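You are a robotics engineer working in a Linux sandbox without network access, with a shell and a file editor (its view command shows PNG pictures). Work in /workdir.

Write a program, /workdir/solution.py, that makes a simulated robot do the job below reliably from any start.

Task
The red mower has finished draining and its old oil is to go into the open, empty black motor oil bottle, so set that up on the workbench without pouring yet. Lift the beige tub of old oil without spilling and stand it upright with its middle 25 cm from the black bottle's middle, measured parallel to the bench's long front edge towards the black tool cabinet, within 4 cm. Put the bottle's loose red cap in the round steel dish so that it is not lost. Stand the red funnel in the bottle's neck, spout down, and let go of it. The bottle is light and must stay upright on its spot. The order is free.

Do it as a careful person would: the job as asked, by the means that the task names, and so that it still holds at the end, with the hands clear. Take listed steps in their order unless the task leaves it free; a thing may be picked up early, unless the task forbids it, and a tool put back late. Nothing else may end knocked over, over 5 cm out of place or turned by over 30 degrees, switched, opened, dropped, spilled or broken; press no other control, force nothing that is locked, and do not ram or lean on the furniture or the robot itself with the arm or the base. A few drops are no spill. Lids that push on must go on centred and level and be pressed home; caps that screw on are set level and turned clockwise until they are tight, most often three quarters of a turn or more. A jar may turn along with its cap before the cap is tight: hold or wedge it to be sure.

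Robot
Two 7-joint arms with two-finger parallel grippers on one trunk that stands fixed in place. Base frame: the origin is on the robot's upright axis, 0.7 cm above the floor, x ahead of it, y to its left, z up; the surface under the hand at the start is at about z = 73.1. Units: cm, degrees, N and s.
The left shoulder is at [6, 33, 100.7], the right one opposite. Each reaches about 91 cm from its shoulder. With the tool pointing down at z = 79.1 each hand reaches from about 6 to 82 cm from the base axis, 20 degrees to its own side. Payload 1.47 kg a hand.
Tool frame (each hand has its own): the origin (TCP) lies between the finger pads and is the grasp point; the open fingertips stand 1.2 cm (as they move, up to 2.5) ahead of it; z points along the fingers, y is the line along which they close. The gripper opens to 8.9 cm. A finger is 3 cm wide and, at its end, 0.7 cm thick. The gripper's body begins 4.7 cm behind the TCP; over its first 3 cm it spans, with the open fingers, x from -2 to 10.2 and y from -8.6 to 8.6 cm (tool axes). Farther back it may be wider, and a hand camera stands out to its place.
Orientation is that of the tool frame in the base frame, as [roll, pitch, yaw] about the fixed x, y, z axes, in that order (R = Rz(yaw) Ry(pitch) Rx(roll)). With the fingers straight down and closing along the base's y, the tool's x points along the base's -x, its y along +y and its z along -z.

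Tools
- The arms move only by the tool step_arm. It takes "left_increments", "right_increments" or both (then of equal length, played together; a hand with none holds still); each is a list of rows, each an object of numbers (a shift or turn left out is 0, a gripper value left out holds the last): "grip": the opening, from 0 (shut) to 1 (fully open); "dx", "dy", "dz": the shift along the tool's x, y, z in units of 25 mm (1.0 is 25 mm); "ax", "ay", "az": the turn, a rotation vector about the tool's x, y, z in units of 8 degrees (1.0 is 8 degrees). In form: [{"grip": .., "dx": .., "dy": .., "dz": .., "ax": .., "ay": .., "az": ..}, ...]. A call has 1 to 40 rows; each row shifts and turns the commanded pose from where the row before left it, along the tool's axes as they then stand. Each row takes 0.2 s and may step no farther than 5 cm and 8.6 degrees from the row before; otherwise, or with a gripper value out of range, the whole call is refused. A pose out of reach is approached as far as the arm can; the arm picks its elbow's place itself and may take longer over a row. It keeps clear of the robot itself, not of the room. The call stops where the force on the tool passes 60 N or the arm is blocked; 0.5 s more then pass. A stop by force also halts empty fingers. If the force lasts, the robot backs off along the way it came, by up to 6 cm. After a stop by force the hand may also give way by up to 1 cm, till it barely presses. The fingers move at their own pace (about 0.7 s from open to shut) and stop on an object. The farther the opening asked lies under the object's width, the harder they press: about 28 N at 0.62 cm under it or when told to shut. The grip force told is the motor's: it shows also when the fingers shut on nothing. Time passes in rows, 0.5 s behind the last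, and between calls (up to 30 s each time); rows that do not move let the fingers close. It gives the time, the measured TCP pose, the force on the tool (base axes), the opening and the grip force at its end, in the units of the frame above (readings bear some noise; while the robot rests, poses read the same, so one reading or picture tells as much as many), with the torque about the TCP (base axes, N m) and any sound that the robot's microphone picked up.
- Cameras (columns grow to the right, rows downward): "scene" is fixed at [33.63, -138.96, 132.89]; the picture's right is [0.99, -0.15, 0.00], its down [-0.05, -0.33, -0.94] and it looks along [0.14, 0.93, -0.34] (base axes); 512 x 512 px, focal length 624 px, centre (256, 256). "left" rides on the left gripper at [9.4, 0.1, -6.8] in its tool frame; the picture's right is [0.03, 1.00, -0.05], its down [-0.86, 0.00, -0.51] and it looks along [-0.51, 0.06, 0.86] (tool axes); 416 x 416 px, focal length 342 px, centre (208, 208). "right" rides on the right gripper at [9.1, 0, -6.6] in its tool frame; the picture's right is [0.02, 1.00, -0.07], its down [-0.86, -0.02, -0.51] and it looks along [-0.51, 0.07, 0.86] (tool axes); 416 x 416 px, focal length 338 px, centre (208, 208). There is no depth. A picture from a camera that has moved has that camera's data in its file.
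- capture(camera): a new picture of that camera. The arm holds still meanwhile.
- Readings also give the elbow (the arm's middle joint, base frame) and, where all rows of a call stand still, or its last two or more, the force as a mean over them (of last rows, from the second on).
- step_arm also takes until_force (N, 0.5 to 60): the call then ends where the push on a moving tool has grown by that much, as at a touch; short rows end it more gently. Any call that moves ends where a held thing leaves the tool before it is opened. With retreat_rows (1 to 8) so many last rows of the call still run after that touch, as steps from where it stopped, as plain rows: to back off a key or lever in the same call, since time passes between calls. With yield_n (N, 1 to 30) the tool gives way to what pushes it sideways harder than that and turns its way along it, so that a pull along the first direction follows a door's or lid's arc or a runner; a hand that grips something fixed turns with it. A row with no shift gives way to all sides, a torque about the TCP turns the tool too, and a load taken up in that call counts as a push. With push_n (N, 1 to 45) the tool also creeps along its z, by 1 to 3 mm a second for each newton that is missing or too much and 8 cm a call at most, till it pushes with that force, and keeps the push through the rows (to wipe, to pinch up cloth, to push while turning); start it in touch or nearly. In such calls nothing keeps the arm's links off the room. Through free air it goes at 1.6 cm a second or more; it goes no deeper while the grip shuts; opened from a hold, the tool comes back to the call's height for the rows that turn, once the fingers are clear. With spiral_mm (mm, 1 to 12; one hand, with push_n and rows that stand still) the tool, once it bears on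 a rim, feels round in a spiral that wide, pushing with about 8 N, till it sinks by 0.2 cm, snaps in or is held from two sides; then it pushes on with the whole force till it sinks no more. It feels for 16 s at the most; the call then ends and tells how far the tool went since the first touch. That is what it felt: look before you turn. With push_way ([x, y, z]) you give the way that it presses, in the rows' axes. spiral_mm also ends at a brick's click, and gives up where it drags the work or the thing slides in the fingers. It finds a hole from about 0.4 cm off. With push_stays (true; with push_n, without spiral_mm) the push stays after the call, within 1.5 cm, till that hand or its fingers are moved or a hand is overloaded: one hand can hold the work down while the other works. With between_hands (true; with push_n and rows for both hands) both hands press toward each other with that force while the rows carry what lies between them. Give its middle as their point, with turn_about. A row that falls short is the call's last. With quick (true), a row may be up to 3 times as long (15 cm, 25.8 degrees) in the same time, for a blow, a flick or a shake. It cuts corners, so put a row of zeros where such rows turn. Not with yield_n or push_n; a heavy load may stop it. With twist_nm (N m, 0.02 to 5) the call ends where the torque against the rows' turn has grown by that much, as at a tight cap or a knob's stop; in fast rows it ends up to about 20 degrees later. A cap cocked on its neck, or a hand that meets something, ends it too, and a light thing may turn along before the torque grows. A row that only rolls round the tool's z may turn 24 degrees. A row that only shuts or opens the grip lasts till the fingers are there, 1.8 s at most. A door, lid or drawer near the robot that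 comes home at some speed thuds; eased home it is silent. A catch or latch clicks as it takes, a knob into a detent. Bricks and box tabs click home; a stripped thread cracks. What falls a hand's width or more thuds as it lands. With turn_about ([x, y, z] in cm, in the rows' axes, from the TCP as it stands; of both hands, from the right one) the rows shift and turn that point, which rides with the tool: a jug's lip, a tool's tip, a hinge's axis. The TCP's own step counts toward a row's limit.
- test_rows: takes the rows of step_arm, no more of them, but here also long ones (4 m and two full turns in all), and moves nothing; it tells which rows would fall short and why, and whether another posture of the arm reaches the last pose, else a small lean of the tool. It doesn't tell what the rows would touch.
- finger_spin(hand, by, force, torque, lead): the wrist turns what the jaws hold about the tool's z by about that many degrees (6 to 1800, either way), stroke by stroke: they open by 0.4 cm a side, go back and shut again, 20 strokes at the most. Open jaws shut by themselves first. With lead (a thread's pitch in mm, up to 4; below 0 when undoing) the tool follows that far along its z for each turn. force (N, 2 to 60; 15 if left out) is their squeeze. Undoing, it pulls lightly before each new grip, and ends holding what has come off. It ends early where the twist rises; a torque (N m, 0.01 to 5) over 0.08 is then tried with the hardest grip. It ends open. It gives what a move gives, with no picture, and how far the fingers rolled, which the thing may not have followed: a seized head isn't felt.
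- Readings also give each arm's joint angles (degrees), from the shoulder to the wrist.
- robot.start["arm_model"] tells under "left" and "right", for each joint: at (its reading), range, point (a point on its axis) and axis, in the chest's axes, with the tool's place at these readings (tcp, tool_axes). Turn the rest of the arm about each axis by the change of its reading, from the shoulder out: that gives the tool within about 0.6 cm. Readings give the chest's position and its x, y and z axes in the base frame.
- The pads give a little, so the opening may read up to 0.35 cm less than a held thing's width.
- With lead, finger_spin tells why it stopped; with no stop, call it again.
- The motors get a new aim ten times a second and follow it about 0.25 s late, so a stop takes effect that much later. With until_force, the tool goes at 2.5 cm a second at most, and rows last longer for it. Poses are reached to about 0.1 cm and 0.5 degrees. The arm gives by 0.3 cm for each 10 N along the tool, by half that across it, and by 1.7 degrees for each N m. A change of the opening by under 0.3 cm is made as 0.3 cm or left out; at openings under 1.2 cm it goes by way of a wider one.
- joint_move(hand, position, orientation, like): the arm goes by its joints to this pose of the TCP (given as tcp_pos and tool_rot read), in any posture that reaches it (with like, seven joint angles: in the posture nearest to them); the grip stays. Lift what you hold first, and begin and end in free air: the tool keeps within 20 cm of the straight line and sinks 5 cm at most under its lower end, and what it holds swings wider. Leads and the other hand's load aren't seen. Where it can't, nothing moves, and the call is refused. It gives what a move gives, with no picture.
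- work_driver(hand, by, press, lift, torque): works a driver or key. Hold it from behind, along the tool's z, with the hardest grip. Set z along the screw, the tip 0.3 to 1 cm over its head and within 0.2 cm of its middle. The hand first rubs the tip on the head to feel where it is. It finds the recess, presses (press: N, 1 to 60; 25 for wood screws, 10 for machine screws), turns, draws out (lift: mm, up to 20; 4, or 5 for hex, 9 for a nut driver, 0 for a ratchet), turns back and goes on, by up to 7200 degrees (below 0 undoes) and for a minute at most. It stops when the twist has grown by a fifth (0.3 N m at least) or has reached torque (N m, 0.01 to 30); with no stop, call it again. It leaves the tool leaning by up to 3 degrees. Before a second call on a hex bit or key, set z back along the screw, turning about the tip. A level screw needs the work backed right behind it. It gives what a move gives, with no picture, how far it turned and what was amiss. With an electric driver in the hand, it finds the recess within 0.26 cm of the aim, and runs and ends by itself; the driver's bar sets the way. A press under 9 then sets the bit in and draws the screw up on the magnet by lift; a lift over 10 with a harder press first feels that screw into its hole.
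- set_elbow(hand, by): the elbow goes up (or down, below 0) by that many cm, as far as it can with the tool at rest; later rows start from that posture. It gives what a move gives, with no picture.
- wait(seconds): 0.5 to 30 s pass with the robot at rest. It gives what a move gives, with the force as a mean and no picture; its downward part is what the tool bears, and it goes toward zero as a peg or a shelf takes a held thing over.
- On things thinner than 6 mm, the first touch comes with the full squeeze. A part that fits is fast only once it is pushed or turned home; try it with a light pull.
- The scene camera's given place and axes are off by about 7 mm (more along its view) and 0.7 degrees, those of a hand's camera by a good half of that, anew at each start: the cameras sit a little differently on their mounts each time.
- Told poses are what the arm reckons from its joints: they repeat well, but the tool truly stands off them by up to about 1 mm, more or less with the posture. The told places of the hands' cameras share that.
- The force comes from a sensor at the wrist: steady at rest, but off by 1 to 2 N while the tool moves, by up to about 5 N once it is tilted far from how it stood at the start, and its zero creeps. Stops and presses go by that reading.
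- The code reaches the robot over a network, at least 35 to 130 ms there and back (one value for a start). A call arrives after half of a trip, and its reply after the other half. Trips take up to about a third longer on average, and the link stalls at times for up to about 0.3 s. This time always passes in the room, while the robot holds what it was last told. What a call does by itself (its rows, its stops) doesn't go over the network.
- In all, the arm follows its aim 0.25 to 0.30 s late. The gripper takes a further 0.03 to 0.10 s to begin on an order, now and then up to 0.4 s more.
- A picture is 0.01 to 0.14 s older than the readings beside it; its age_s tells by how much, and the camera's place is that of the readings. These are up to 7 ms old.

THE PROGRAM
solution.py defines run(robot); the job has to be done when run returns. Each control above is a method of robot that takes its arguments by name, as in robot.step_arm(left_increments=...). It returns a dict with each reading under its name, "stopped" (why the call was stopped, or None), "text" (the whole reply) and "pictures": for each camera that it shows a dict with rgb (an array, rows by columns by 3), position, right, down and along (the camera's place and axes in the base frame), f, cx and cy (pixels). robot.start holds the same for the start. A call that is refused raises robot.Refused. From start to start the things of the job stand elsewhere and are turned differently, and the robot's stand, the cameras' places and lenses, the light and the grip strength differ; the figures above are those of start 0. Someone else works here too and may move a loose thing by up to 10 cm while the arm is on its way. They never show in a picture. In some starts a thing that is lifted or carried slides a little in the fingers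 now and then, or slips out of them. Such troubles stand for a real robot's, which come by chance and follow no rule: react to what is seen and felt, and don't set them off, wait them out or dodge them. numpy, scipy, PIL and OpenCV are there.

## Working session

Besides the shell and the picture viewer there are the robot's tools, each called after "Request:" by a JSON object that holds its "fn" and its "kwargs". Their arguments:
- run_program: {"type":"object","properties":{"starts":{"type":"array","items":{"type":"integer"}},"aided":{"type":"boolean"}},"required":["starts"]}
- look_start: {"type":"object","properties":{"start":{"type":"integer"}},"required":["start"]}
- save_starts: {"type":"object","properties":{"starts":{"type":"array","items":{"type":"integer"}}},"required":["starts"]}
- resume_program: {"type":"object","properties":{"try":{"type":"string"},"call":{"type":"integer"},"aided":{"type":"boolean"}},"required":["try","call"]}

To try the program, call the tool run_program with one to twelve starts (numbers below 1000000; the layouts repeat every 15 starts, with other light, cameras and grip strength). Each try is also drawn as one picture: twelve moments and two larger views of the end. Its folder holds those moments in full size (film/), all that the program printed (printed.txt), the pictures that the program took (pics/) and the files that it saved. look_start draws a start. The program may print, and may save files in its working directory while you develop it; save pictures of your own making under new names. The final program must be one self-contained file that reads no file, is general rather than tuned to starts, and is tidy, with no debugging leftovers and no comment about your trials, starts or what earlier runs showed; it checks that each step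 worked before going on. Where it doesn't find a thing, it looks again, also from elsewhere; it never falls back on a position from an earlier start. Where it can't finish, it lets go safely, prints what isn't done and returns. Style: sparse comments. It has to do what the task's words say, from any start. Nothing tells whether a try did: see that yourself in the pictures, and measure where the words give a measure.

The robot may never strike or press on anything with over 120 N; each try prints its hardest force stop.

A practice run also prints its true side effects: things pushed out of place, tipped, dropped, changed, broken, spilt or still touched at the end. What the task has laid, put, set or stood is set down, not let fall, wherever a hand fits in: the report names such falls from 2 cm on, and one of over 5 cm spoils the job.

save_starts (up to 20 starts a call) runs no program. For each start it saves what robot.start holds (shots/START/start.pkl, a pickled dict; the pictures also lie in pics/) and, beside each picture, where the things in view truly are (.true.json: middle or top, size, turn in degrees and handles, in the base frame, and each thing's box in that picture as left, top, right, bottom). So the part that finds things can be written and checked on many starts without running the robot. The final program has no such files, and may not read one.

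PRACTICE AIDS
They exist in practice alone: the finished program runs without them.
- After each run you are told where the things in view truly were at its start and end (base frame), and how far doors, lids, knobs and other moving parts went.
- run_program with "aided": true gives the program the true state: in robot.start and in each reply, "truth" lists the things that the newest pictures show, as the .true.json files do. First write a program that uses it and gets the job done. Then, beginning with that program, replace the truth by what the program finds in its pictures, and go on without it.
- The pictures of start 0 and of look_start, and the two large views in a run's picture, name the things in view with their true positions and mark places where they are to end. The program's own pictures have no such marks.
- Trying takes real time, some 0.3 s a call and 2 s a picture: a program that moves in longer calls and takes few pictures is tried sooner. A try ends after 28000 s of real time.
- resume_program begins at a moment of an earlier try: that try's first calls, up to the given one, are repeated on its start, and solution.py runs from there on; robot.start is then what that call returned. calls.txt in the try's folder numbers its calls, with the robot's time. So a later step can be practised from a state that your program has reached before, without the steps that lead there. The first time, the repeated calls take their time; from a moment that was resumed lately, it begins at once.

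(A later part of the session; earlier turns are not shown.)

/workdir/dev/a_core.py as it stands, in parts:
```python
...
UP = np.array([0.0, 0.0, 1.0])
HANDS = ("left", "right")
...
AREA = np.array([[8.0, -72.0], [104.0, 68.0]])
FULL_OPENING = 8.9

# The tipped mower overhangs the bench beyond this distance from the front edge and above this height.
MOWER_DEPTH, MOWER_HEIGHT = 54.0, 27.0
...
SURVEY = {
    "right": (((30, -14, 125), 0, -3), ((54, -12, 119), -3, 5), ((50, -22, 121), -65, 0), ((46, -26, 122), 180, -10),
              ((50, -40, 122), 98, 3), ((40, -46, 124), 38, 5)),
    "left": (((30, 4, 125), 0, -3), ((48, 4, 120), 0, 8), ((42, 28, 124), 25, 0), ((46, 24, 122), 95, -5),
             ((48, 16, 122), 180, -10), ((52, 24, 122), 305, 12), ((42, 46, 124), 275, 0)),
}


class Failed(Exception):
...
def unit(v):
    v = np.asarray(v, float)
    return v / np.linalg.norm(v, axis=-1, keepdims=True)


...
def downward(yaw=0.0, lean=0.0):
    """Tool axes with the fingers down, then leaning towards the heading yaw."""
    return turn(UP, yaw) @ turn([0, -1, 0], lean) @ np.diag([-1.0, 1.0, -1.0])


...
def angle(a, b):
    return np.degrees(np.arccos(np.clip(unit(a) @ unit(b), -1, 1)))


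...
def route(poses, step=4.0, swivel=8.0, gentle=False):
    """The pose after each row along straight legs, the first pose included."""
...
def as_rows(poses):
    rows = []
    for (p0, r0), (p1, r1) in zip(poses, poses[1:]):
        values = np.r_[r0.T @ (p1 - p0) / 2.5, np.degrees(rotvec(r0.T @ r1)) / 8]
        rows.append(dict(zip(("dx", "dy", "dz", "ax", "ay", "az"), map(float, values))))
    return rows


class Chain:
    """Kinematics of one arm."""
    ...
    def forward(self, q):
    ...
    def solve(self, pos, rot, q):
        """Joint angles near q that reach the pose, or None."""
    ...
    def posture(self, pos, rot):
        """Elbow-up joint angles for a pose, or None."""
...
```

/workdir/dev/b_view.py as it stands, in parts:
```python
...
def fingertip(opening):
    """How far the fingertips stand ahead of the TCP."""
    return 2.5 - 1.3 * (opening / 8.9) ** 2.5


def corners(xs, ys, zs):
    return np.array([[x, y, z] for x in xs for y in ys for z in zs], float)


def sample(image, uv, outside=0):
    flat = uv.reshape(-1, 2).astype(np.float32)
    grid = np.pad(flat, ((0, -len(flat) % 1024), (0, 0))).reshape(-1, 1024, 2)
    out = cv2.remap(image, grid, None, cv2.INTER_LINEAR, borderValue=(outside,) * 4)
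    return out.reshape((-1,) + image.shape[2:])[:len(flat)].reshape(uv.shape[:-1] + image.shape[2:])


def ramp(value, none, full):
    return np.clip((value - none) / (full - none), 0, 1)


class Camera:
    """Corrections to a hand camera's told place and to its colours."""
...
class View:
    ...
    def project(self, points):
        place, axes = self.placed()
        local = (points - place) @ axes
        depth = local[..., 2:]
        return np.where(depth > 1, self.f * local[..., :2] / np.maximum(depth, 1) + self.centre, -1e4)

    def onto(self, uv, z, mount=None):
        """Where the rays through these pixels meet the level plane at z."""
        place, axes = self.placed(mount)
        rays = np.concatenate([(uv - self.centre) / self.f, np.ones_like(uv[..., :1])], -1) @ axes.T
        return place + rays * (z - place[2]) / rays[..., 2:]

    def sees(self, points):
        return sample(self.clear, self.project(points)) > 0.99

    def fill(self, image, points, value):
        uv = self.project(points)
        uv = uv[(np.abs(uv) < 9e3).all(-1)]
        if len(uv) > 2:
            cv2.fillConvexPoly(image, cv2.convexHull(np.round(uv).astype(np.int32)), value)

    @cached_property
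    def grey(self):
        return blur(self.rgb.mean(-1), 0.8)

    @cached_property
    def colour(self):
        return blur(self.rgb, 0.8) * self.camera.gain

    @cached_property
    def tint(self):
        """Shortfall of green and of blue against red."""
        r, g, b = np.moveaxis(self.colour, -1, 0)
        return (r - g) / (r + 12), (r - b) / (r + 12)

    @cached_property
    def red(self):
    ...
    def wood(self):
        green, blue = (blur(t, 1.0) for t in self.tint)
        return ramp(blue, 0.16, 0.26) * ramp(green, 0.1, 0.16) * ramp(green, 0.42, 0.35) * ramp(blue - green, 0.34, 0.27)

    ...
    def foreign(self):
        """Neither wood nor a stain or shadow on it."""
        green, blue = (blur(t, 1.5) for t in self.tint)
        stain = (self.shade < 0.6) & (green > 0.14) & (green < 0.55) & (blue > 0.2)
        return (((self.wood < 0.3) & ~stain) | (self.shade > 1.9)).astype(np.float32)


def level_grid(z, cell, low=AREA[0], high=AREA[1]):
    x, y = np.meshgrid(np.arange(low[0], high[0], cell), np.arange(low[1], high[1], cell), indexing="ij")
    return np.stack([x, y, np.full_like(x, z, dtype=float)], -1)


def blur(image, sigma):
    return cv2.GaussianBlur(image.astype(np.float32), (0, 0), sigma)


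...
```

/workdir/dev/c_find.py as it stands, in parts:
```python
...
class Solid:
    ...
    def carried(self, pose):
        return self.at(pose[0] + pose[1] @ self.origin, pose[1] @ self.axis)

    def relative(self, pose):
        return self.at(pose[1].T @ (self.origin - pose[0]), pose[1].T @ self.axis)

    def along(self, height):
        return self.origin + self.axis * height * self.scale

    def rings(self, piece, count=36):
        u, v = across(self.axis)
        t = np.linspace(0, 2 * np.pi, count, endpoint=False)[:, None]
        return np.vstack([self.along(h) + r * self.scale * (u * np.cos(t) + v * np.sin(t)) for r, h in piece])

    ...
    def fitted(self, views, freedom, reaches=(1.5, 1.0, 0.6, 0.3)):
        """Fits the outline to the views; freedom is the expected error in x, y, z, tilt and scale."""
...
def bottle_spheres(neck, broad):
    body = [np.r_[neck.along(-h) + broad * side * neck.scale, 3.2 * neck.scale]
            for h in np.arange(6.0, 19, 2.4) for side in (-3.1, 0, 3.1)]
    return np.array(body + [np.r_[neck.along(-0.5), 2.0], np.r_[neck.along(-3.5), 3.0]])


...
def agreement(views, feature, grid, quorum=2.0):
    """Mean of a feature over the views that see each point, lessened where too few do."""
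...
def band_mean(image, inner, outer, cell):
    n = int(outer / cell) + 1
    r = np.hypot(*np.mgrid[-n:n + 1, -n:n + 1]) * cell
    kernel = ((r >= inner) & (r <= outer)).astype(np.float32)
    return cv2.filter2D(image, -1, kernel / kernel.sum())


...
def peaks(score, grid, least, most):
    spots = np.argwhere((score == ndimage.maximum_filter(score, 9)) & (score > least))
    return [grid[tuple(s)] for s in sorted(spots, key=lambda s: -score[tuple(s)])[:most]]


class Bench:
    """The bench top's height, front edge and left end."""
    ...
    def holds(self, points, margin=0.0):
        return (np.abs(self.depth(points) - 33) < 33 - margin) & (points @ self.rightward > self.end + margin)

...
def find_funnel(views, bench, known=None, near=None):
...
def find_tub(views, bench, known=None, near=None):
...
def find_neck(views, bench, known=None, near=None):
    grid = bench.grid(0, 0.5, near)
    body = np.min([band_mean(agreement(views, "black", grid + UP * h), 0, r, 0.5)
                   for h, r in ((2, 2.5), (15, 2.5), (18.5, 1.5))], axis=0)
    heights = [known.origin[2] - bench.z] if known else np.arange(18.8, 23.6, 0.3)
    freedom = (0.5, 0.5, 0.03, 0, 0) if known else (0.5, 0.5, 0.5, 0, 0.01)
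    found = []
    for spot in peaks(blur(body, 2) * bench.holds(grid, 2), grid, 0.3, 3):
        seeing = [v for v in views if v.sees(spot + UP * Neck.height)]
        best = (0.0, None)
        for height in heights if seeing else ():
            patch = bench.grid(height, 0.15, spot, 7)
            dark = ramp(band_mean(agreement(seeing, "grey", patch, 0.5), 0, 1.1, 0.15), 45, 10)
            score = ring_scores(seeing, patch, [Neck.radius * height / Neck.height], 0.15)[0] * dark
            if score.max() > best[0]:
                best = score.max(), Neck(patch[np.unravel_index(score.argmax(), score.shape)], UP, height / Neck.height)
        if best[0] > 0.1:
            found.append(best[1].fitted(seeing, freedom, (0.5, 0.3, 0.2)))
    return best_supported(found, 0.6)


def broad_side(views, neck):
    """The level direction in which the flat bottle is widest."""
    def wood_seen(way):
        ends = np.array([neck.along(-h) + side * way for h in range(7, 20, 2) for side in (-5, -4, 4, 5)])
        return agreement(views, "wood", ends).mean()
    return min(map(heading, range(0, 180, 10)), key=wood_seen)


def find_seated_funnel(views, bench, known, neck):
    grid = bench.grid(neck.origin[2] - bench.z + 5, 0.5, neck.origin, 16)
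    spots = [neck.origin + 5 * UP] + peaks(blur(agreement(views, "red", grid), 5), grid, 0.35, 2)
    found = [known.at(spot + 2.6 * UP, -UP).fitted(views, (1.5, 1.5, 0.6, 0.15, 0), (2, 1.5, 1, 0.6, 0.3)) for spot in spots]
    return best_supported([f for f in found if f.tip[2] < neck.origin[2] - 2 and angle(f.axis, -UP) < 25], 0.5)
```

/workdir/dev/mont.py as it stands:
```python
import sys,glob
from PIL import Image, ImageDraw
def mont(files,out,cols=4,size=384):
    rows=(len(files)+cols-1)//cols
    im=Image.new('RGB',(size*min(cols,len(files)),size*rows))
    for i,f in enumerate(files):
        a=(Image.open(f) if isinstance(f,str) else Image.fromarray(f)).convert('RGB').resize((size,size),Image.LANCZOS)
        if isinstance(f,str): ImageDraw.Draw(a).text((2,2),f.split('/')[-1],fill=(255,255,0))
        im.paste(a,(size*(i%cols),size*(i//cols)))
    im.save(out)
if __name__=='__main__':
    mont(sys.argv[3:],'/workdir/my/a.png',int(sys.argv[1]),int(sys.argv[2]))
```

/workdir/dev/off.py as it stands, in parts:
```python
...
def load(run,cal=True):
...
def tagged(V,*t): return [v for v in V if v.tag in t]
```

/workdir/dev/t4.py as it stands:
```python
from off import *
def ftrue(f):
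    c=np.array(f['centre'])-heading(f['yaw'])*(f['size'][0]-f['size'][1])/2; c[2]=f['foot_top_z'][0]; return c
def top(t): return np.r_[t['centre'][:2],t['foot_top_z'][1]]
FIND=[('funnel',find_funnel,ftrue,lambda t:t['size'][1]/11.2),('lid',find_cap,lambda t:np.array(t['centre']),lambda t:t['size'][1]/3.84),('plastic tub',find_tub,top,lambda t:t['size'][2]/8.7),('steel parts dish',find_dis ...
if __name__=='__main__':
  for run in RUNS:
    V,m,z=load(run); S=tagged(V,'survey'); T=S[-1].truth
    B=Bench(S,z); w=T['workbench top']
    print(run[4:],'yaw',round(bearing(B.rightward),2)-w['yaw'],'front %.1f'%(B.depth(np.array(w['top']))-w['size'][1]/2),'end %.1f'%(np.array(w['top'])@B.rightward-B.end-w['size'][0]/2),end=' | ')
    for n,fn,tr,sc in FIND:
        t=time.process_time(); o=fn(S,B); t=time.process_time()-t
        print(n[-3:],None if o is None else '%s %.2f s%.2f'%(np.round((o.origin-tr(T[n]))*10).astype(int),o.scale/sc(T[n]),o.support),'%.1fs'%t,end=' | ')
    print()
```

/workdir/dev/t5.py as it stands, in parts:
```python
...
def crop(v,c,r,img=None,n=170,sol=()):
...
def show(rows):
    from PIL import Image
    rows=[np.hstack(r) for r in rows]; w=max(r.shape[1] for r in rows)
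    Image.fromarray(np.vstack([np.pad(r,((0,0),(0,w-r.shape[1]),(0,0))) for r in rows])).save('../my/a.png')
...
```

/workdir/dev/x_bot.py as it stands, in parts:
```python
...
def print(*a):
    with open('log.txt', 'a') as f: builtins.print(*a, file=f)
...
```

View /workdir/my/a.png

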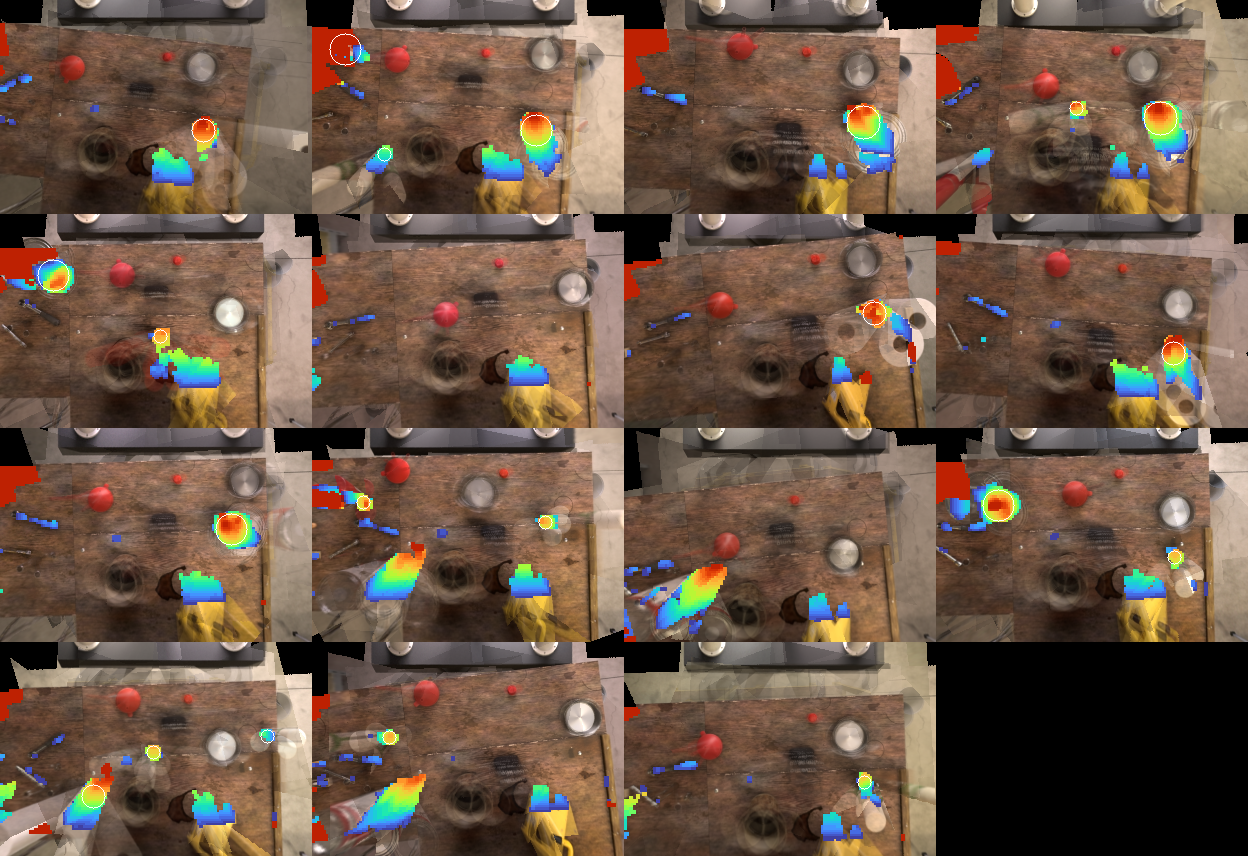

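```bash
cd /workdir/dev && cat > t11.py <<'EOF'
from t5 import *
names={}
for run in RUNS:
    V,m,z=load(run)
    for v in V:
        for x in v.all or []:
            if x['name'] not in ('funnel','motor oil bottle','steel parts dish','plastic tub','workbench top','lid') and 'mower' not in x['name'] and 'jack' not in x['name'] and 'centre' in x and x['size'][-1]>5:
                names.setdefault(x['name'],{})[run[9:]]=(np.round(x['centre'][:2]).astype(int).tolist())
                names[x['name']]['size']=x['size']
for k,v in names.items(): print(k,v)
V,m,z=load(RUNS[4]); S=V; B=Bench(S,z); n=top(S[-1].truth['motor oil bottle'])
grid=B.grid(0,0.5); i,j=np.round((n[:2]-AREA[0])/0.5).astype(int)
print([band_mean(agreement(S, "black", grid + UP * h), 0, r, 0.5)[i,j] for h, r in ((2, 2.5), (15, 2.5), (18.5, 1.5))], [k for k,v in enumerate(S) if v.sees(n)])
body = np.min([band_mean(agreement(S, "black", grid + UP * h), 0, r, 0.5) for h, r in ((2, 2.5), (15, 2.5), (18.5, 1.5))], axis=0)
print(peaks(blur(body, 2) * B.holds(grid, 2), grid, 0.1, 5), blur(body,2)[i,j])
rows=[[crop(v,n-8*UP,14,n=150) for v in S if v.sees(n-8*UP)][:8],[crop(v,n-8*UP,14,v.black*255,n=150) for v in S if v.sees(n-8*UP)][:8]]
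r=[]
for s in (9,10,12,13):
    V,m,z=load(RUNS[s]); r.append(cv2.resize((np.clip(V[-1].colour/255,0,1)**0.7*255).astype(np.uint8),(300,300)))
show(rows+[r])
EOF
python3 t11.py
```

```text
kitchen roll {'0': [66, 19], 'size': [10.9, 10.9, 22.4], '6': [52, 40], '7': [70, 34], '12': [77, -31]}
paint can {'1': [30, -58], 'size': [15.0, 15.0, 15.8], '2': [62, 35], '3': [60, 28], '4': [35, -49], '8': [53, 32], '11': [42, -44]}
spark plug socket {'2': [61, -51], 'size': [2.9, 2.9, 9.1]}
chain lube can {'3': [56, -9], 'size': [6.6, 6.6, 16.2], '9': [50, 32], '11': [65, 35], '12': [50, 48], '13': [50, -38], '14': [70, 36]}
spray can {'4': [62, 0], 'size': [6.4, 6.4, 17.4], '9': [41, -50]}
[np.float32(0.2032381), np.float32(0.5870265), np.float32(0.68289655)] [0, 4, 6, 7, 11]
[array([40.  , -1.  , 73.61])] 0.21633676
```

View /workdir/my/a.png

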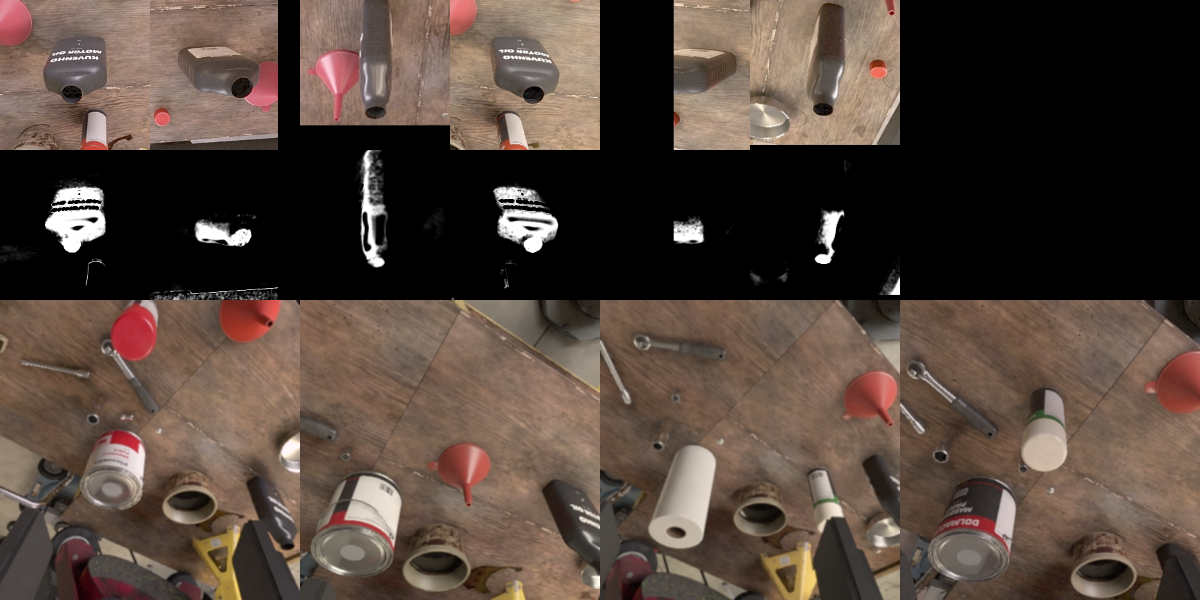

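```bash
cd /workdir/dev && python3 - <<'EOF'
s=open('c_find.py').read()
s=s.replace('''    body = np.min([band_mean(agreement(views, "black", grid + UP * h), 0, r, 0.5)
                   for h, r in ((2, 2.5), (15, 2.5), (18.5, 1.5))], axis=0)
''','''    body = np.min([band_mean(agreement(views, feature, grid + UP * h), 0, r, 0.5)
                   for feature, h, r in (("dim", 3, 2.5), ("black", 15, 2.5), ("black", 18.5, 1.5))], axis=0)
''').replace("bench.holds(grid, 2), grid, 0.3, 3)","bench.holds(grid, 2), grid, 0.2, 4)")
a=s.index("def broad_side"); b=s.index("def find_seated_funnel")
s=s[:a]+s[b:]
open('c_find.py','w').write(s)
s=open('b_view.py').read()
s=s.replace('''    @cached_property
    def black(self):
        return ramp(self.grey, 85, 55) * self.neutral
''','''    @cached_property
    def dim(self):
        return ramp(self.shade, 1.0, 0.75)

    @cached_property
    def black(self):
        return ramp(self.grey, 85, 55) * self.neutral
''')
open('b_view.py','w').write(s)
EOF
cat > t12.py <<'EOF'
from t5 import *
for run in RUNS:
    V,m,z=load(run); B=Bench(V,z); o=find_neck(V,B); print(None if o is None else (np.round((o.origin-top(V[-1].truth['motor oil bottle']))*10).astype(int),round(o.support,2)),end=' ')
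print()
st=pickle.load(open('../shots/0/start.pkl','rb')); C=Chain(st,'left'); print(C.points-C.tcp, C.low, C.high)
for run in OLD:
    V,m,z=load(run)
    print(run[4:],[(v.tag,v.truth['plastic tub']['tilt'],round(v.truth['plastic tub']['foot_top_z'][0]-z,1)) for v in tagged(V,'tub4','tub5','tub6','tub7')])
print(V[-1].truth['funnel'])
EOF
python3 t12.py; grep -A22 TUB ../runs/007_start4/log.txt | cut -c1-170 | tail -16
```

```text
(array([  0,   1, -13]), np.float64(0.97)) (array([ -1,   0, -10]), np.float64(0.98)) (array([  0,  -2, -13]), np.float64(0.81)) (array([  2,   0, -11]), np.float64(0.86)) (array([  1,   1, -13]), np.float64(1.0)) (array([  0,  -1, -12]), np.float64(0.93)) (array([  1,   1, -12]), np.float64(0.85)) (array([  1,  -1, -16]), np.float64(0.8)) (array([  0,   1, -11]), np.float64(0.95)) (array([  0,   0, -10]), np.float64(0.9)) (array([  0,   0, -13]), np.float64(0.97)) (array([  0,   1, -13]), np.float64(0.9)) (array([  0,  -1, -13]), np.float64(0.92)) (array([  0,   0, -13]), np.float64(0.87)) (array([  0,   0, -14]), np.float64(0.98)) 
[[-25.96  30.49 -13.2 ]
 [-25.96  30.49 -13.2 ]
 [-31.17  34.99  15.28]
 [-27.78  31.17  16.5 ]
 [ -5.08   5.65  24.68]
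 [ -5.08   5.65  24.68]
 [ -0.     0.01  14.98]] [-169. -110. -169.    3. -169.  -89. -169.] [169. 112. 169. 175. 169. 172. 169.]
start0 [('tub4', 2, np.float64(4.4)), ('tub5', 1, np.float64(4.4)), ('tub6', 0, np.float64(-0.1)), ('tub7', 0, np.float64(-0.1))]
start1 [('tub4', 2, np.float64(4.5)), ('tub5', 1, np.float64(4.6)), ('tub6', 1, np.float64(0.7)), ('tub7', 0, np.float64(0.0))]
start2 [('tub4', 0, np.float64(-0.1)), ('tub5', 0, np.float64(-0.1)), ('tub6', 0, np.float64(-0.1)), ('tub7', 0, np.float64(-0.1))]
start3 [('tub4', 2, np.float64(4.5)), ('tub5', 2, np.float64(4.3)), ('tub6', 0, np.float64(-0.2)), ('tub7', 0, np.float64(-0.2))]
start4 [('tub4', 2, np.float64(4.6)), ('tub5', 2, np.float64(4.6)), ('tub6', 0, np.float64(-0.0)), ('tub7', 0, np.float64(-0.0))]
start5 [('tub4', 0, np.float64(-0.2)), ('tub5', 0, np.float64(-0.2)), ('tub6', 0, np.float64(-0.2)), ('tub7', 0, np.float64(-0.2))]
start6 [('tub4', 2, np.float64(4.6)), ('tub5', 1, np.float64(4.7)), ('tub6', 0, np.float64(0.1)), ('tub7', 0, np.float64(0.1))]
start7 [('tub4', 1, np.float64(4.5)), ('tub5', 2, np.float64(4.5)), ('tub6', 0, np.float64(-0.1)), ('tub7', 0, np.float64(-0.1))]
start9 [('tub4', 14, np.float64(-0.8)), ('tub5', 13, np.float64(-0.7)), ('tub6', 0, np.float64(0.1)), ('tub7', 0, np.float64(0.1))]
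start10 [('tub4', 5, np.float64(3.7)), ('tub5', 8, np.float64(3.0)), ('tub6', 0, np.float64(0.1)), ('tub7', 0, np.float64(0.1))]
start12 [('tub4', 2, np.float64(4.6)), ('tub5', 2, np.float64(4.4)), ('tub6', 1, np.float64(0.6)), ('tub7', 1, np.float64(-0.0))]
{'name': 'funnel', 'centre': [34.2, -15.5, 79.9], 'size': [13.1, 11.2, 12.2], 'yaw': -3.0, 'tilt': 0, 'foot_top_z': [73.9, 86.0]}
move right [ 67.06 -21.27  87.26] err [0.04 0.07 0.06] [-0.2 -0.1 -0. ] [9.5, 31.9, 0.6, 89.8, 3.1, 55.1, -130.8] [0.2, -0.1, -5.2] 0.6 93.4
([71.3, -16.2, 82.8], 2, [78.3, 87.4]) [-0.24, 0.25, 0.03]
move right [ 38.87 -31.86  87.24] err [ 0.02 -0.02  0.04] [-0.2 -0.2 -0.1] [2.5, -21.5, -2.4, 155.8, 3.8, 43.0, -141.5] [0.2, 0.2, -4.9] 0.6 99.5
([43.1, -26.8, 82.9], 2, [78.3, 87.4])
EXTRA {'stopped in row 14 (right hand)': "the force on the tool changed by as much as was asked; the commanded pose now lies on the row's line, as far along as the tool g
stopped stopped in row 14 (right hand): the force on the tool changed by as much as was asked; the commanded pose now lies on the row's line, as far along as the tool got
move right [ 38.86 -31.85  82.2 ] err [ 0.01 -0.01  0.5 ] [ 0.6 -0.   0.1] [4.0, -13.6, -3.6, 159.5, 6.0, 30.7, -143.9] [-0.6, -0.1, -2.0] 0.6 103.4
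([43.2, -26.8, 78.0], 0, [73.7, 82.3])
grip right 0.4 3.6 0.0 [0.0, 0.1, 0.0] [0.3, 0.2, 0.1] None
move right [ 38.79 -31.89  96.2 ] err [-0.06 -0.05  0.  ] [0.  0.2 0.1] [3.4, -30.5, -3.2, 146.8, 2.0, 60.4, -139.6] [0.4, 0.1, 0.1] 3.6 106.9
grip right 1 8.88 0.0 [-0.4, -0.1, -0.1] [0.3, 0.0, 0.0] None
([43.2, -26.8, 77.9], 0, [73.7, 82.2]) [ 43.03631016 -26.99619238  82.2       ]
trav right [ 36.  -35.  115.7] err [ 0.05 -0.02  0.01] [ 0.2 -0.1 -0.1] dq [ 0.  0.  0. -0.  0.  0.  0.] [0.9, 0.3, -0.1] 8.88 5.9
CAP
trav left [ 28.8   7.4 101.7] err [-0.03 -0.02 -0.03] [0.2 0.3 0.2] dq [-0. -0.  1.  0. -0.  0.  0.] [0.1, 0.3, -0.3] 8.83 1.8
move left [28.73  7.31 81.75] err [-0.07 -0.09  0.05] [ 0.  -0.3 -0.3] [47.8, -8.0, 0.6, 153.9, 0.7, 34.1, -112.5] [0.2, -0.6, -0.2] 8.83 117.5
```

```bash
cd /workdir/dev && cat > t13.py <<'EOF'
from t5 import *
rows=[];r=[]
for run in OLD:
    V,m,z=load(run); S=tagged(V,'survey'); B=Bench(S,z)
    W=tagged(V,'tub0','tub1'); t=find_tub(S+W,B)
    v3,v4,v5=[tagged(V,k)[0] for k in('tub3','tub4','tub5')]
    t1=t.fitted([W[-1]],(1,1,.02,0,0))
    out=[]
    for v in (v4,v5):
        f=t.relative(v3.pose).carried(v.pose).fitted([v],(0.5,0.5,1,0.15,0),(2,1.5,1,.6,.3))
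        out.append('tilt %.1f/%d dz %.1f s%.2f'%(angle(f.axis,UP),v.truth['plastic tub']['tilt'],f.along(-4.35)[2]-v.truth['plastic tub']['centre'][2],f.support))
    print(run[4:],'hover',t1.origin-t.origin,'%.2f'%t1.support,out)
    if run[9:] in('0','9','10'): r.append(crop(v5,v5.onto(np.array([208.,208]),f.origin[2]),8,n=208,sol=[f]))
rows.append(r);r=[]
for run in OLD:
    if run[9:] not in ('0','4','6','7','3','9'): continue
    V,m,z=load(run); S=tagged(V,'survey'); B=Bench(S,z); F=find_funnel(S,B); N=find_neck(S,B)
    O=tagged(V,'over'); n=top(O[0].truth['motor oil bottle'])
    g=F.at(n+UP*(7+12.15*F.scale),-UP)
    a=g.fitted(O[:1],(1,1,1,0.15,0),(2,1.5,1,.6,.3)); b=a.fitted(O,(1,1,1,0.15,0))
    print(run[4:],'one',a.tip-n,'%.2f'%a.support,'two',b.tip-n,'%.2f'%b.support,'tilt %.1f'%angle(b.axis,-UP),O[0].truth['funnel']['tilt'],end=' ')
    if N:
        n2=N.fitted(O,(.5,.5,.03,0,0),(.5,.3,.2)); print('neck',n2.origin-n,'%.2f'%n2.support,end=' ')
        D=tagged(V,'done'); s=find_seated_funnel(D,B,F,N); print(s and (s.tip-N.origin,round(angle(s.axis,-UP)),round(s.support,2)),end='')
    print()
    if run[9:] in ('0','4','6'): r+=[crop(O[0],O[0].onto(np.array([208.,208]),b.origin[2]),8,n=208,sol=[b,n2]),crop(O[1],b.tip,10,n=208,sol=[b,n2])]
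show(rows+[r])
EOF
python3 t13.py
```

```text
start0 hover [-0.03 -0.03 -0.  ] 1.00 ['tilt 1.4/2 dz 0.2 s0.42', 'tilt 1.0/1 dz 0.2 s0.38']
start1 hover [ 0.05  0.   -0.  ] 1.00 ['tilt 0.4/2 dz 0.0 s0.00', 'tilt 0.1/1 dz -0.0 s0.00']
start2 hover [ 0.02 -0.12 -0.  ] 1.00 ['tilt 0.3/0 dz 3.9 s0.00', 'tilt 0.3/0 dz 4.8 s0.00']
start3 hover [ 0.03 -0.05 -0.  ] 1.00 ['tilt 0.3/2 dz 0.1 s0.00', 'tilt 0.5/2 dz 0.1 s0.00']
start4 hover [ 0.03 -0.06 -0.  ] 1.00 ['tilt 0.4/2 dz 0.1 s0.00', 'tilt 0.4/2 dz 0.1 s0.00']
start5 hover [-0.01  0.05 -0.  ] 1.00 ['tilt 0.3/0 dz 5.2 s0.00', 'tilt 0.4/0 dz 5.4 s0.00']
start6 hover [ 0.03 -0.05  0.  ] 1.00 ['tilt 0.4/2 dz -0.3 s0.00', 'tilt 0.3/1 dz -0.3 s0.00']
start7 hover [ 0.06  0.03 -0.  ] 1.00 ['tilt 2.2/1 dz 0.4 s0.33', 'tilt 2.4/2 dz 0.4 s0.33']
start9 hover [ 0.12 -0.05 -0.  ] 1.00 ['tilt 4.6/14 dz 2.7 s0.46', 'tilt 4.8/13 dz 2.5 s0.46']
start10 hover [-0.02  0.   -0.  ] 0.79 ['tilt 1.0/5 dz 0.4 s0.00', 'tilt 0.3/8 dz 0.7 s0.00']
start12 hover [ 0.04  0.08 -0.  ] 1.00 ['tilt 2.5/2 dz 0.0 s0.38', 'tilt 3.1/2 dz 0.1 s0.46']
start0 one [-0.15 -0.11  7.08] 0.88 two [ 0.01 -0.12  7.11] 0.96 tilt 1.3 179 neck [-0.03 -0.   -1.21] 1.00 (array([ 0.34, -0.28, -4.55]), 2, np.float64(0.55))
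start3 one [ 1.11 -0.45  7.51] 0.94 two [ 0.94 -0.5   7.75] 0.94 tilt 6.2 174 neck [-0.12 -0.07 -0.73] 0.57 None
start4 one [ 0.36 -0.4   7.24] 0.74 two [ 0.34 -0.38  7.65] 0.85 tilt 3.3 176 neck [ 0.06  0.01 -1.1 ] 1.00 (array([ 0.15, -0.28, -4.49]), 1, np.float64(0.58))
start6 one [-0.   -0.21  7.07] 0.89 two [ 0.01 -0.23  7.14] 0.93 tilt 2.1 178 neck [ 0.14  0.24 -1.41] 0.96 (array([-0.02, -0.06, -4.69]), 1, np.float64(0.55))
start7 one [0.36 0.02 7.02] 0.98 two [0.41 0.09 7.4 ] 0.97 tilt 2.9 177 neck [-0.02 -0.08 -1.19] 0.88 (array([-0.13, -0.16, -4.69]), 2, np.float64(0.53))
start9 one [-0.17 -1.21  7.  ] 1.00 two [-0.21 -1.26  7.22] 0.98 tilt 5.1 175 neck [ 0.07  0.05 -1.23] 0.99 None
```

View /workdir/my/a.png

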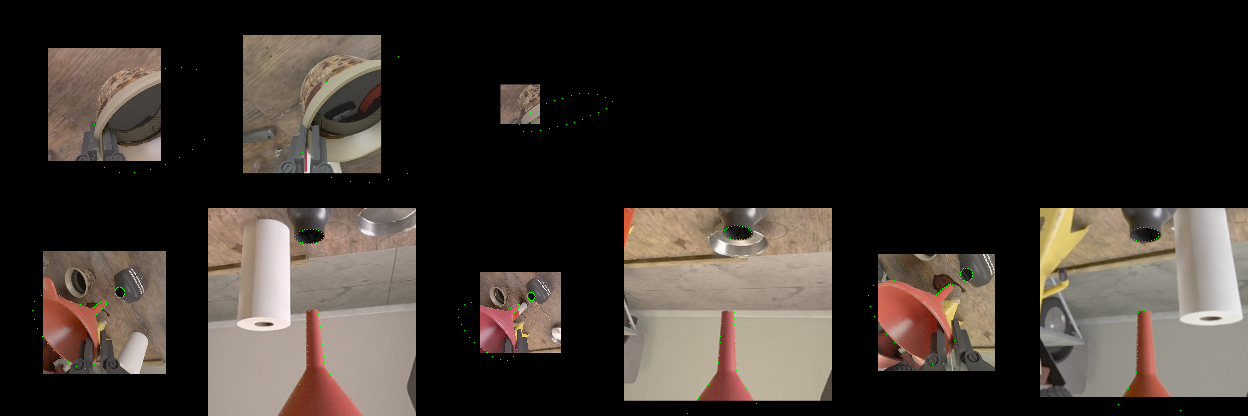

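```bash
cd /workdir/dev && cat > t14.py <<'EOF'
from t5 import *
for s in (0,7,8,9):
    V,m,z=load(RUNS[s]); B=Bench(V,z)
    g=level_grid(z,0.5,(42,-36),(62,-8)); f=blur(agreement(V,'foreign',g),1.5); p=g[np.unravel_index(f.argmax(),f.shape)]
    print(s,p,f.max(),[np.round([sample(blur(a,2),v.project(p)) for a in (*v.tint,v.shade)],2).tolist() for v in V if v.sees(p)].__repr__()[:10])
    print(np.array([[sample(blur(a,2),v.project(p)) for a in (*v.tint,v.shade)] for v in V if v.sees(p)]).T)
st=pickle.load(open('../shots/0/start.pkl','rb'))
for h in HANDS:
    C=Chain(st,h); print(C.axes[4],unit(C.points[4]-C.points[3]),C.axes[5]@C.tool, C.points[0])
EOF
python3 t14.py; python3 mont.py 3 400 ../runs/007_start4/film/*0[258]*.png; ls ../runs/007_start4/film
```

```text
0 [ 57.   -31.5   73.09] 0.70801425 [[0.140000
[[0.14 0.15 0.15 0.12 0.12 0.12 0.12 0.12 0.12]
 [0.19 0.19 0.2  0.19 0.19 0.19 0.19 0.19 0.2 ]
 [1.18 1.33 1.17 1.23 1.38 1.47 1.3  1.29 1.44]]
7 [ 58.  -20.   73.1] 0.74817455 [[0.129999
[[0.13 0.13 0.12 0.14 0.14 0.14 0.13 0.14 0.13 0.12 0.13]
 [0.18 0.17 0.16 0.17 0.18 0.2  0.19 0.2  0.2  0.2  0.21]
 [1.2  1.29 1.16 1.36 1.11 1.33 1.46 1.49 1.37 1.42 1.6 ]]
8 [ 42.  -27.   74.6] 0.99999934 [[0.680000
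[[0.68 0.64 0.58 0.71 0.7  0.69 0.69 0.68]
 [0.7  0.67 0.61 0.77 0.79 0.78 0.77 0.77]
 [1.   0.99 0.99 1.18 0.89 0.67 0.57 0.59]]
9 [ 55.  -36.   74.5] 0.8171403 [[0.100000
[[0.1  0.1  0.11 0.11 0.1  0.11 0.1 ]
 [0.11 0.13 0.16 0.16 0.18 0.19 0.15]
 [0.87 0.86 0.92 0.79 0.65 0.61 0.81]]
[-0.67  0.74 -0.01] [ 0.65 -0.73  0.23] [-0.74  0.67  0.  ] [  5.98  33.01 100.7 ]
[ 0.86 -0.49  0.12] [ 0.84 -0.44  0.33] [-0.5   0.87  0.  ] [  6.   -32.99 100.7 ]
00_0s.png
01_14s.png
02_26s.png
03_34s.png
04_47s.png
05_53s.png
06_72s.png
07_84s.png
08_94s.png
09_107s.png
10_121s.png
11_131s.png
```

View /workdir/my/a.png

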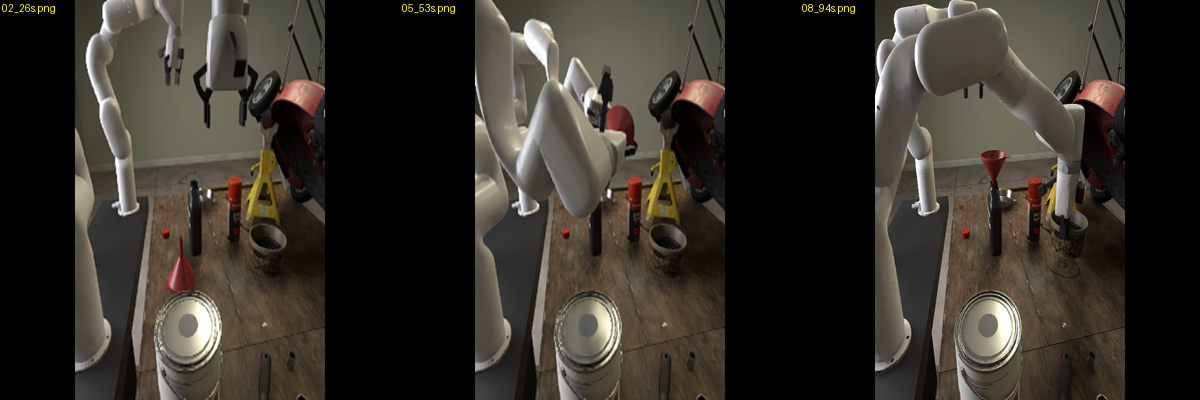

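```bash
cd /workdir/dev && python3 - <<'EOF'
s=open('b_view.py').read()
s=s.replace('''        """Neither wood nor a stain or shadow on it."""
        green, blue = (blur(t, 1.5) for t in self.tint)
        stain = (self.shade < 0.6) & (green > 0.14) & (green < 0.55) & (blue > 0.2)
        return (((self.wood < 0.3) & ~stain) | (self.shade > 1.9)).astype(np.float32)
''','''        """Neither wood nor a stain or worn patch on it."""
        green, blue = (blur(t, 1.5) for t in self.tint)
        stain = (self.shade < 0.6) & (green > 0.14) & (green < 0.55) & (blue > 0.2)
        worn = (self.shade < 1.6) & (green > 0.09) & (blue > 0.15) & (blue < 0.3)
        return (((self.wood < 0.3) & ~stain & ~worn) | (self.shade > 1.9)).astype(np.float32)
''')
open('b_view.py','w').write(s)
s=open('a_core.py').read()
s=s.replace('''    "right": (((30, -14, 125), 0, -3), ((54, -12, 119), -3, 5), ((50, -22, 121), -65, 0), ((46, -26, 122), 180, -10),
              ((50, -40, 122), 98, 3), ((40, -46, 124), 38, 5)),
    "left": (((30, 4, 125), 0, -3), ((48, 4, 120), 0, 8), ((42, 28, 124), 25, 0), ((46, 24, 122), 95, -5),
             ((48, 16, 122), 180, -10), ((52, 24, 122), 305, 12), ((42, 46, 124), 275, 0)),
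''','''    "left": (((30, 4, 125), 0, -3), ((48, 4, 120), 0, 8), ((42, 28, 124), 25, 0), ((46, 24, 122), 95, -5),
             ((48, 16, 122), 180, -10), ((52, 24, 122), 305, 12), ((42, 46, 124), 275, 0)),
    "right": (((30, -14, 125), 0, -3), ((54, -12, 119), -3, 5), ((50, -22, 121), -65, 0), ((38, -34, 124), -105, 0),
              ((46, -26, 122), 180, -10), ((50, -40, 122), 98, 3), ((40, -46, 124), 38, 5)),
''').replace("FULL_OPENING = 8.9\n","""FULL_OPENING = 8.9
LENS, LINE_OF_SIGHT = np.array([9.25, 0.0, -6.7]), np.array([-0.51, 0.0, 0.86])
""")
open('a_core.py','w').write(s)
EOF
cat > d_room.py <<'EOF'


# ---------------------------------------------------------------- obstacles

def hand_spheres(opening):
    half, tip = opening / 2, fingertip(opening)
    finger = np.array([[-0.75, half + 0.4, tip - 0.75, 0.8], [0.75, half + 0.4, tip - 0.75, 0.8],
                       [0, half + 0.9, tip - 2.6, 1.5], [0, half + 1.8, -2.6, 2.1], [0, half / 2 + 3.8, -5.6, 2.5],
                       [0, 3, -10, 3.5]])
    body = [[9.3, 0, -7.6, 2.4], [6, 0, -10.3, 1.8], [-5.8, 0, -11.5, 2.8],
            [0, 0, -15, 4.6], [0, 0, -20, 4.6], [0, 0, -25, 5.0]]
    return np.vstack([finger, finger * [1, -1, 1, 1], body])


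def placed(spheres, pose):
    return np.c_[pose[0] + spheres[:, :3] @ pose[1].T, spheres[:, 3]]


def rod(a, b, radius, count=6):
    return np.c_[np.linspace(a, b, count), np.full(count, radius)]


def sphere_gaps(spheres, others):
    return (cdist(spheres[:, :3], others[:, :3]) - others[:, 3]).min(1) - spheres[:, 3]


class Room:
    """The bench, the job's things on it and a height map of everything else."""

    def __init__(self, bench):
        self.bench, self.things = bench, {}
        self.grid = bench.grid(0, 1.0)
        self.voxels = self.grid[:, :, None] + np.arange(0.5, 27)[:, None] * UP
        self.bare, self.foreign = np.zeros((2,) + self.voxels.shape[:-1], np.int16)
        self.seen, self.footprints = np.zeros((2,) + self.grid.shape[:-1], np.uint8)
        self.heights = self.field = None

    def spheres(self, name):
        thing = self.things[name]
        return bottle_spheres(thing, self.bench.rightward) if name == "bottle" else thing.spheres()

    def hull(self, name):
        if name == "bottle":
            return np.vstack([s[:3] + s[3] * corners(*[(-1, 1)] * 3) for s in self.spheres(name)])
        return self.things[name].rings(self.things[name].cover)

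    def carve(self, views):
        """Space is empty where views look through it onto bare wood."""
        hulls = [self.hull(name) for name in self.things]
        for hull in hulls:
            cv2.fillConvexPoly(self.footprints, cv2.convexHull(np.round(hull[:, 1::-1] - AREA[0, ::-1]).astype(np.int32)), 1)
        for view in views:
            pixels = np.moveaxis(np.indices(view.clear.shape)[::-1], 0, -1).astype(float)
            telling = view.clear * self.bench.holds(view.onto(pixels, self.bench.z), 0.5)
            for hull in hulls:
                view.fill(telling, hull, 0)
            votes = sample(np.dstack([telling * view.bare, telling * view.foreign]), view.project(self.voxels)) > 0.5
            self.bare += votes[..., 0]
            self.foreign += votes[..., 1]
            self.seen = np.minimum(self.seen + view.sees(self.grid), 2)
        empty = self.bare > self.foreign // 3
        evidence = np.where(empty, -0.4, np.where(self.foreign >= 2, 1.0, -0.05))
        heights = np.pad(evidence, ((0, 0), (0, 0), (1, 0))).cumsum(2).argmax(2)
        ceiling = np.logical_and.accumulate(~empty | (np.arange(27) < heights[..., None]), axis=2).sum(2)
        heights = np.where(self.seen < 2, ceiling, np.minimum(ceiling, heights + np.minimum(heights, 6)))
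        heights = ndimage.grey_opening(heights * self.bench.holds(self.grid, 0.5) * (self.footprints == 0), 2)
        self.heights = heights * (heights > 1)
        self.field = ndimage.distance_transform_edt(np.arange(50) >= self.heights[..., None]) - 0.7

    def solids(self, ignore=()):
        return [self.spheres(name) for name in self.things if name not in ignore]

    def gaps(self, spheres, solids):
        """Free distance round each sphere, the bench top itself left aside."""
        centres, radii = spheres[:, :3], spheres[:, 3]
        cells = (centres - np.r_[AREA[0], self.bench.z + 0.5]).T
        size = self.things["bottle"].scale if "bottle" in self.things else 0.95
        overhang = np.maximum(MOWER_DEPTH * size - self.bench.depth(centres), self.bench.z + MOWER_HEIGHT - centres[:, 2])
        gaps = np.minimum(ndimage.map_coordinates(self.field, cells, order=1, mode="nearest"), overhang) - radii
        return np.minimum(gaps, sphere_gaps(spheres, np.vstack(solids))) if solids else gaps
EOF
cat > e_arm.py <<'EOF'


# ---------------------------------------------------------------- the arms

def shifted(pose, shift):
    return pose[0] + shift, pose[1]


def backed(pose, distance):
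    return shifted(pose, -distance * pose[1][:, 2])


def turned(pose, rot, pivot):
    return pivot + rot @ (pose[0] - pivot), rot @ pose[1]


def level(v):
    return v * [1, 1, 0]


def choose(options, rate, enough=3.0, least=0.4):
    """Of (penalty, plan) options, the plan with the best clearance less penalty and that clearance."""
    top, chosen = -np.inf, (None, -np.inf)
    for penalty, plan in sorted(options, key=lambda option: option[0]):
        if enough - penalty <= top:
            break
        margin = min(rate(plan), enough)
        if margin >= least and margin - penalty > top:
            top, chosen = margin - penalty, (plan, margin)
    return chosen


class Link:
    """The robot's controls and its latest readings."""

    def __init__(self, robot):
        self.robot, self.state = robot, robot.start

    def call(self, control, **arguments):
        try:
            self.state = getattr(self.robot, control)(**arguments)
        except self.robot.Refused as refusal:
            raise Failed(f"a move was refused ({refusal})") from None
        return self.state


class Arm:
    """One arm's readings, pictures and clearance-checked moves."""

    def __init__(self, link, hand):
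        self.link, self.hand = link, hand
        self.chain, self.camera = Chain(link.state, hand), Camera(hand)
        self.tour = [(np.array(pos, float), downward(yaw, lean)) for pos, yaw, lean in SURVEY[hand]]
        self.home = self.tour[-1]
        self.parked = self.chain.posture(*self.home)
        self.other = self.room = self.load = None

    def reading(self, name):
        return np.array(self.link.state[f"{self.hand}_{name}"], float)

    @property
    def pose(self):
        return self.reading("tcp_pos"), Rotation.from_euler("xyz", self.reading("tool_rot"), degrees=True).as_matrix()

    @property
    def joints(self):
        return self.reading("joint angles")

    @property
    def opening(self):
        return float(self.reading("opening"))

    @property
    def held(self):
        return self.load.carried(self.pose)

    def look(self):
        picture = self.link.robot.capture(camera=self.hand)["pictures"][self.hand]
        return View(picture, self.camera, self.pose, self.opening)

    def grip(self, opening):
        if abs(opening - self.opening) > 0.2:
            self.link.call("step_arm", **{f"{self.hand}_increments": [{"grip": min(1.0, opening / FULL_OPENING)}]})

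    def check(self, reply):
        """Whether a move ended at an expected touch; raises if it went wrong."""
        stopped = reply["stopped"] or ""
        if self.load and ("left the tool" in stopped or self.opening < 0.1):
            self.load = None
            raise Failed("it slipped out of the fingers")
        if "as much as was asked" in stopped:
            return True
        if stopped or "out of reach" in reply["text"]:
            raise Failed(f"the {self.hand} arm fell short ({stopped or 'out of reach'})")
        return False

    def move(self, *poses, step=4.0, swivel=8.0, gentle=False, **options):
        rows = as_rows(route([self.pose, *poses], step, swivel, gentle))
        return any(self.check(self.link.call("step_arm", **{f"{self.hand}_increments": rows[i:i + 40]}, **options))
                   for i in range(0, len(rows), 40))

    def jump(self, pose, like):
        euler = Rotation.from_matrix(pose[1]).as_euler("xyz", degrees=True)
        self.check(self.link.call("joint_move", hand=self.hand, position=pose[0].tolist(), orientation=euler.tolist(),
                                  like=like.tolist()))

    def parts(self, q, opening):
        """Spheres round the hand, the forearm and the upper arm with its column."""
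        pos, rot, joints, axes = self.chain.forward(q)
        elbow = joints[4] + axes[4] * ((joints[3] - joints[4]) @ axes[4])
        upper = np.vstack([rod(joints[0], joints[2], 6.0), rod(joints[0], joints[0] - 28 * UP, 7.0)])
        return (pos, rot), placed(hand_spheres(opening), (pos, rot)), rod(joints[4], elbow, 6.0), upper

    def clearance(self, postures, opening, load=None, ignore=()):
        other = self.other
        solids = self.room.solids(ignore) + list(other.parts(other.joints if other.load else other.parked, FULL_OPENING)[1:])
        least, spheres = np.inf, []
        cargo = load.spheres() if load else np.zeros((0, 4))
        for q in postures:
            pose, hand, forearm, upper = self.parts(q, opening)
            body = np.vstack([hand[hand[:, 3] > 1], forearm])
            least = min(least, sphere_gaps(hand, upper).min(), 3 * (body[:, 2] - body[:, 3] - self.room.bench.z).min(),
                        1 + np.minimum(q - self.chain.low, self.chain.high - q).min() / 4)
            spheres += [hand, forearm, placed(cargo, pose)]
        return min(least, self.room.gaps(np.vstack(spheres), solids).min())

    def postures(self, poses, q=None):
        """Joint angles along straight legs, or None where the arm cannot follow them."""
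        q = self.chain.posture(*poses[0]) if q is None else q
        found = []
        for pose in route(poses, 2.5, 9):
            before, q = q, None if q is None else self.chain.solve(*pose, q)
            if q is None or q[3] < 25 or abs(q[2]) > 60 or np.abs(q - before).max() > 30:
                return None
            found.append(q)
        return found

    def margin(self, poses, opening, load=None, ignore=(), q=None):
        postures = self.postures(poses, q)
        return self.clearance(postures, opening, load, ignore) if postures else -np.inf

    def exits(self, pose, q):
        """Clear ways from a pose out into free air, shortest first, each with its last joint angles."""
        bench = self.room.bench
        need = min(2.5, self.clearance([q], self.opening, self.load) - 0.4)
        found = [([pose], q)]
        for height, depth in ((18, 50), (30, 44), (38, 38), (46, 32), (52, 22)):
            back = -bench.inward * max(0, bench.depth(pose[0]) - depth)
            rise = max(0, bench.z + height - pose[0][2])
            for first in (shifted(pose, UP * min(rise, 14)), backed(pose, 8), shifted(pose, UP * rise), shifted(pose, back)):
                way = [pose, first, shifted(pose, back + UP * rise)]
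                postures = self.postures(way, q)
                if postures and self.clearance(postures, self.opening, self.load) >= need:
                    found.append((way, postures[-1]))
                    break
        return found

    def travel(self, goal):
        """Goes to a pose by the lowest way that is clear."""
        if not self.other.load:
            self.other.park()
        self.go(goal)

    def go(self, goal):
        start, q, end = self.pose, self.joints, self.chain.posture(*goal)
        if end is None:
            raise Failed("a pose is out of reach")
        if self.room is None:
            return self.jump(goal, end)
        need = min(2.5, self.clearance([q, end], self.opening, self.load) - 0.4)
        straight = self.postures([start, goal], q)
        if straight and np.abs(straight[-1] - end).max() < 25 and self.clearance(straight, self.opening, self.load) >= need:
            return self.move(goal, gentle=bool(self.load))
        pairs = product(enumerate(self.exits(start, q)), enumerate(self.exits(goal, end)))
        for (_, (out, a)), (_, (down, b)) in sorted(pairs, key=lambda pair: pair[0][0] + pair[1][0]):
            sweep = np.linspace(a, b, int(np.abs(b - a).max() / 6) + 3)
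            if self.sweep_clear(sweep):
                self.move(*out[1:], gentle=bool(self.load))
                self.jump(down[-1], b)
                return self.move(*down[-2::-1], gentle=bool(self.load))
        raise Failed(f"the {self.hand} arm has no clear way")

    def park(self):
        if np.linalg.norm(self.pose[0] - self.home[0]) > 1:
            self.go(self.home)

    def viewpoints(self, target, distance, leans, ignore=()):
        """Poses from which the camera has a clear sight of a point, with their joint angles."""
        solids = self.room.solids(ignore)
        if self.other.load:
            solids += self.other.parts(self.other.joints, self.other.opening)[1:3]
        for yaw, lean in product(range(0, 360, 30), leans):
            rot = downward(yaw, lean)
            sight = rot @ LINE_OF_SIGHT
            pose = target - distance * sight - rot @ LENS, rot
            if self.room.gaps(rod(target - 9 * sight, target - distance * sight, 0, 12), solids).min() > 2.5:
                q = self.chain.posture(*pose)
                if q is not None and self.clearance([q], FULL_OPENING) > 4:
                    yield pose, q
EOF
```

```text
(no output)
```

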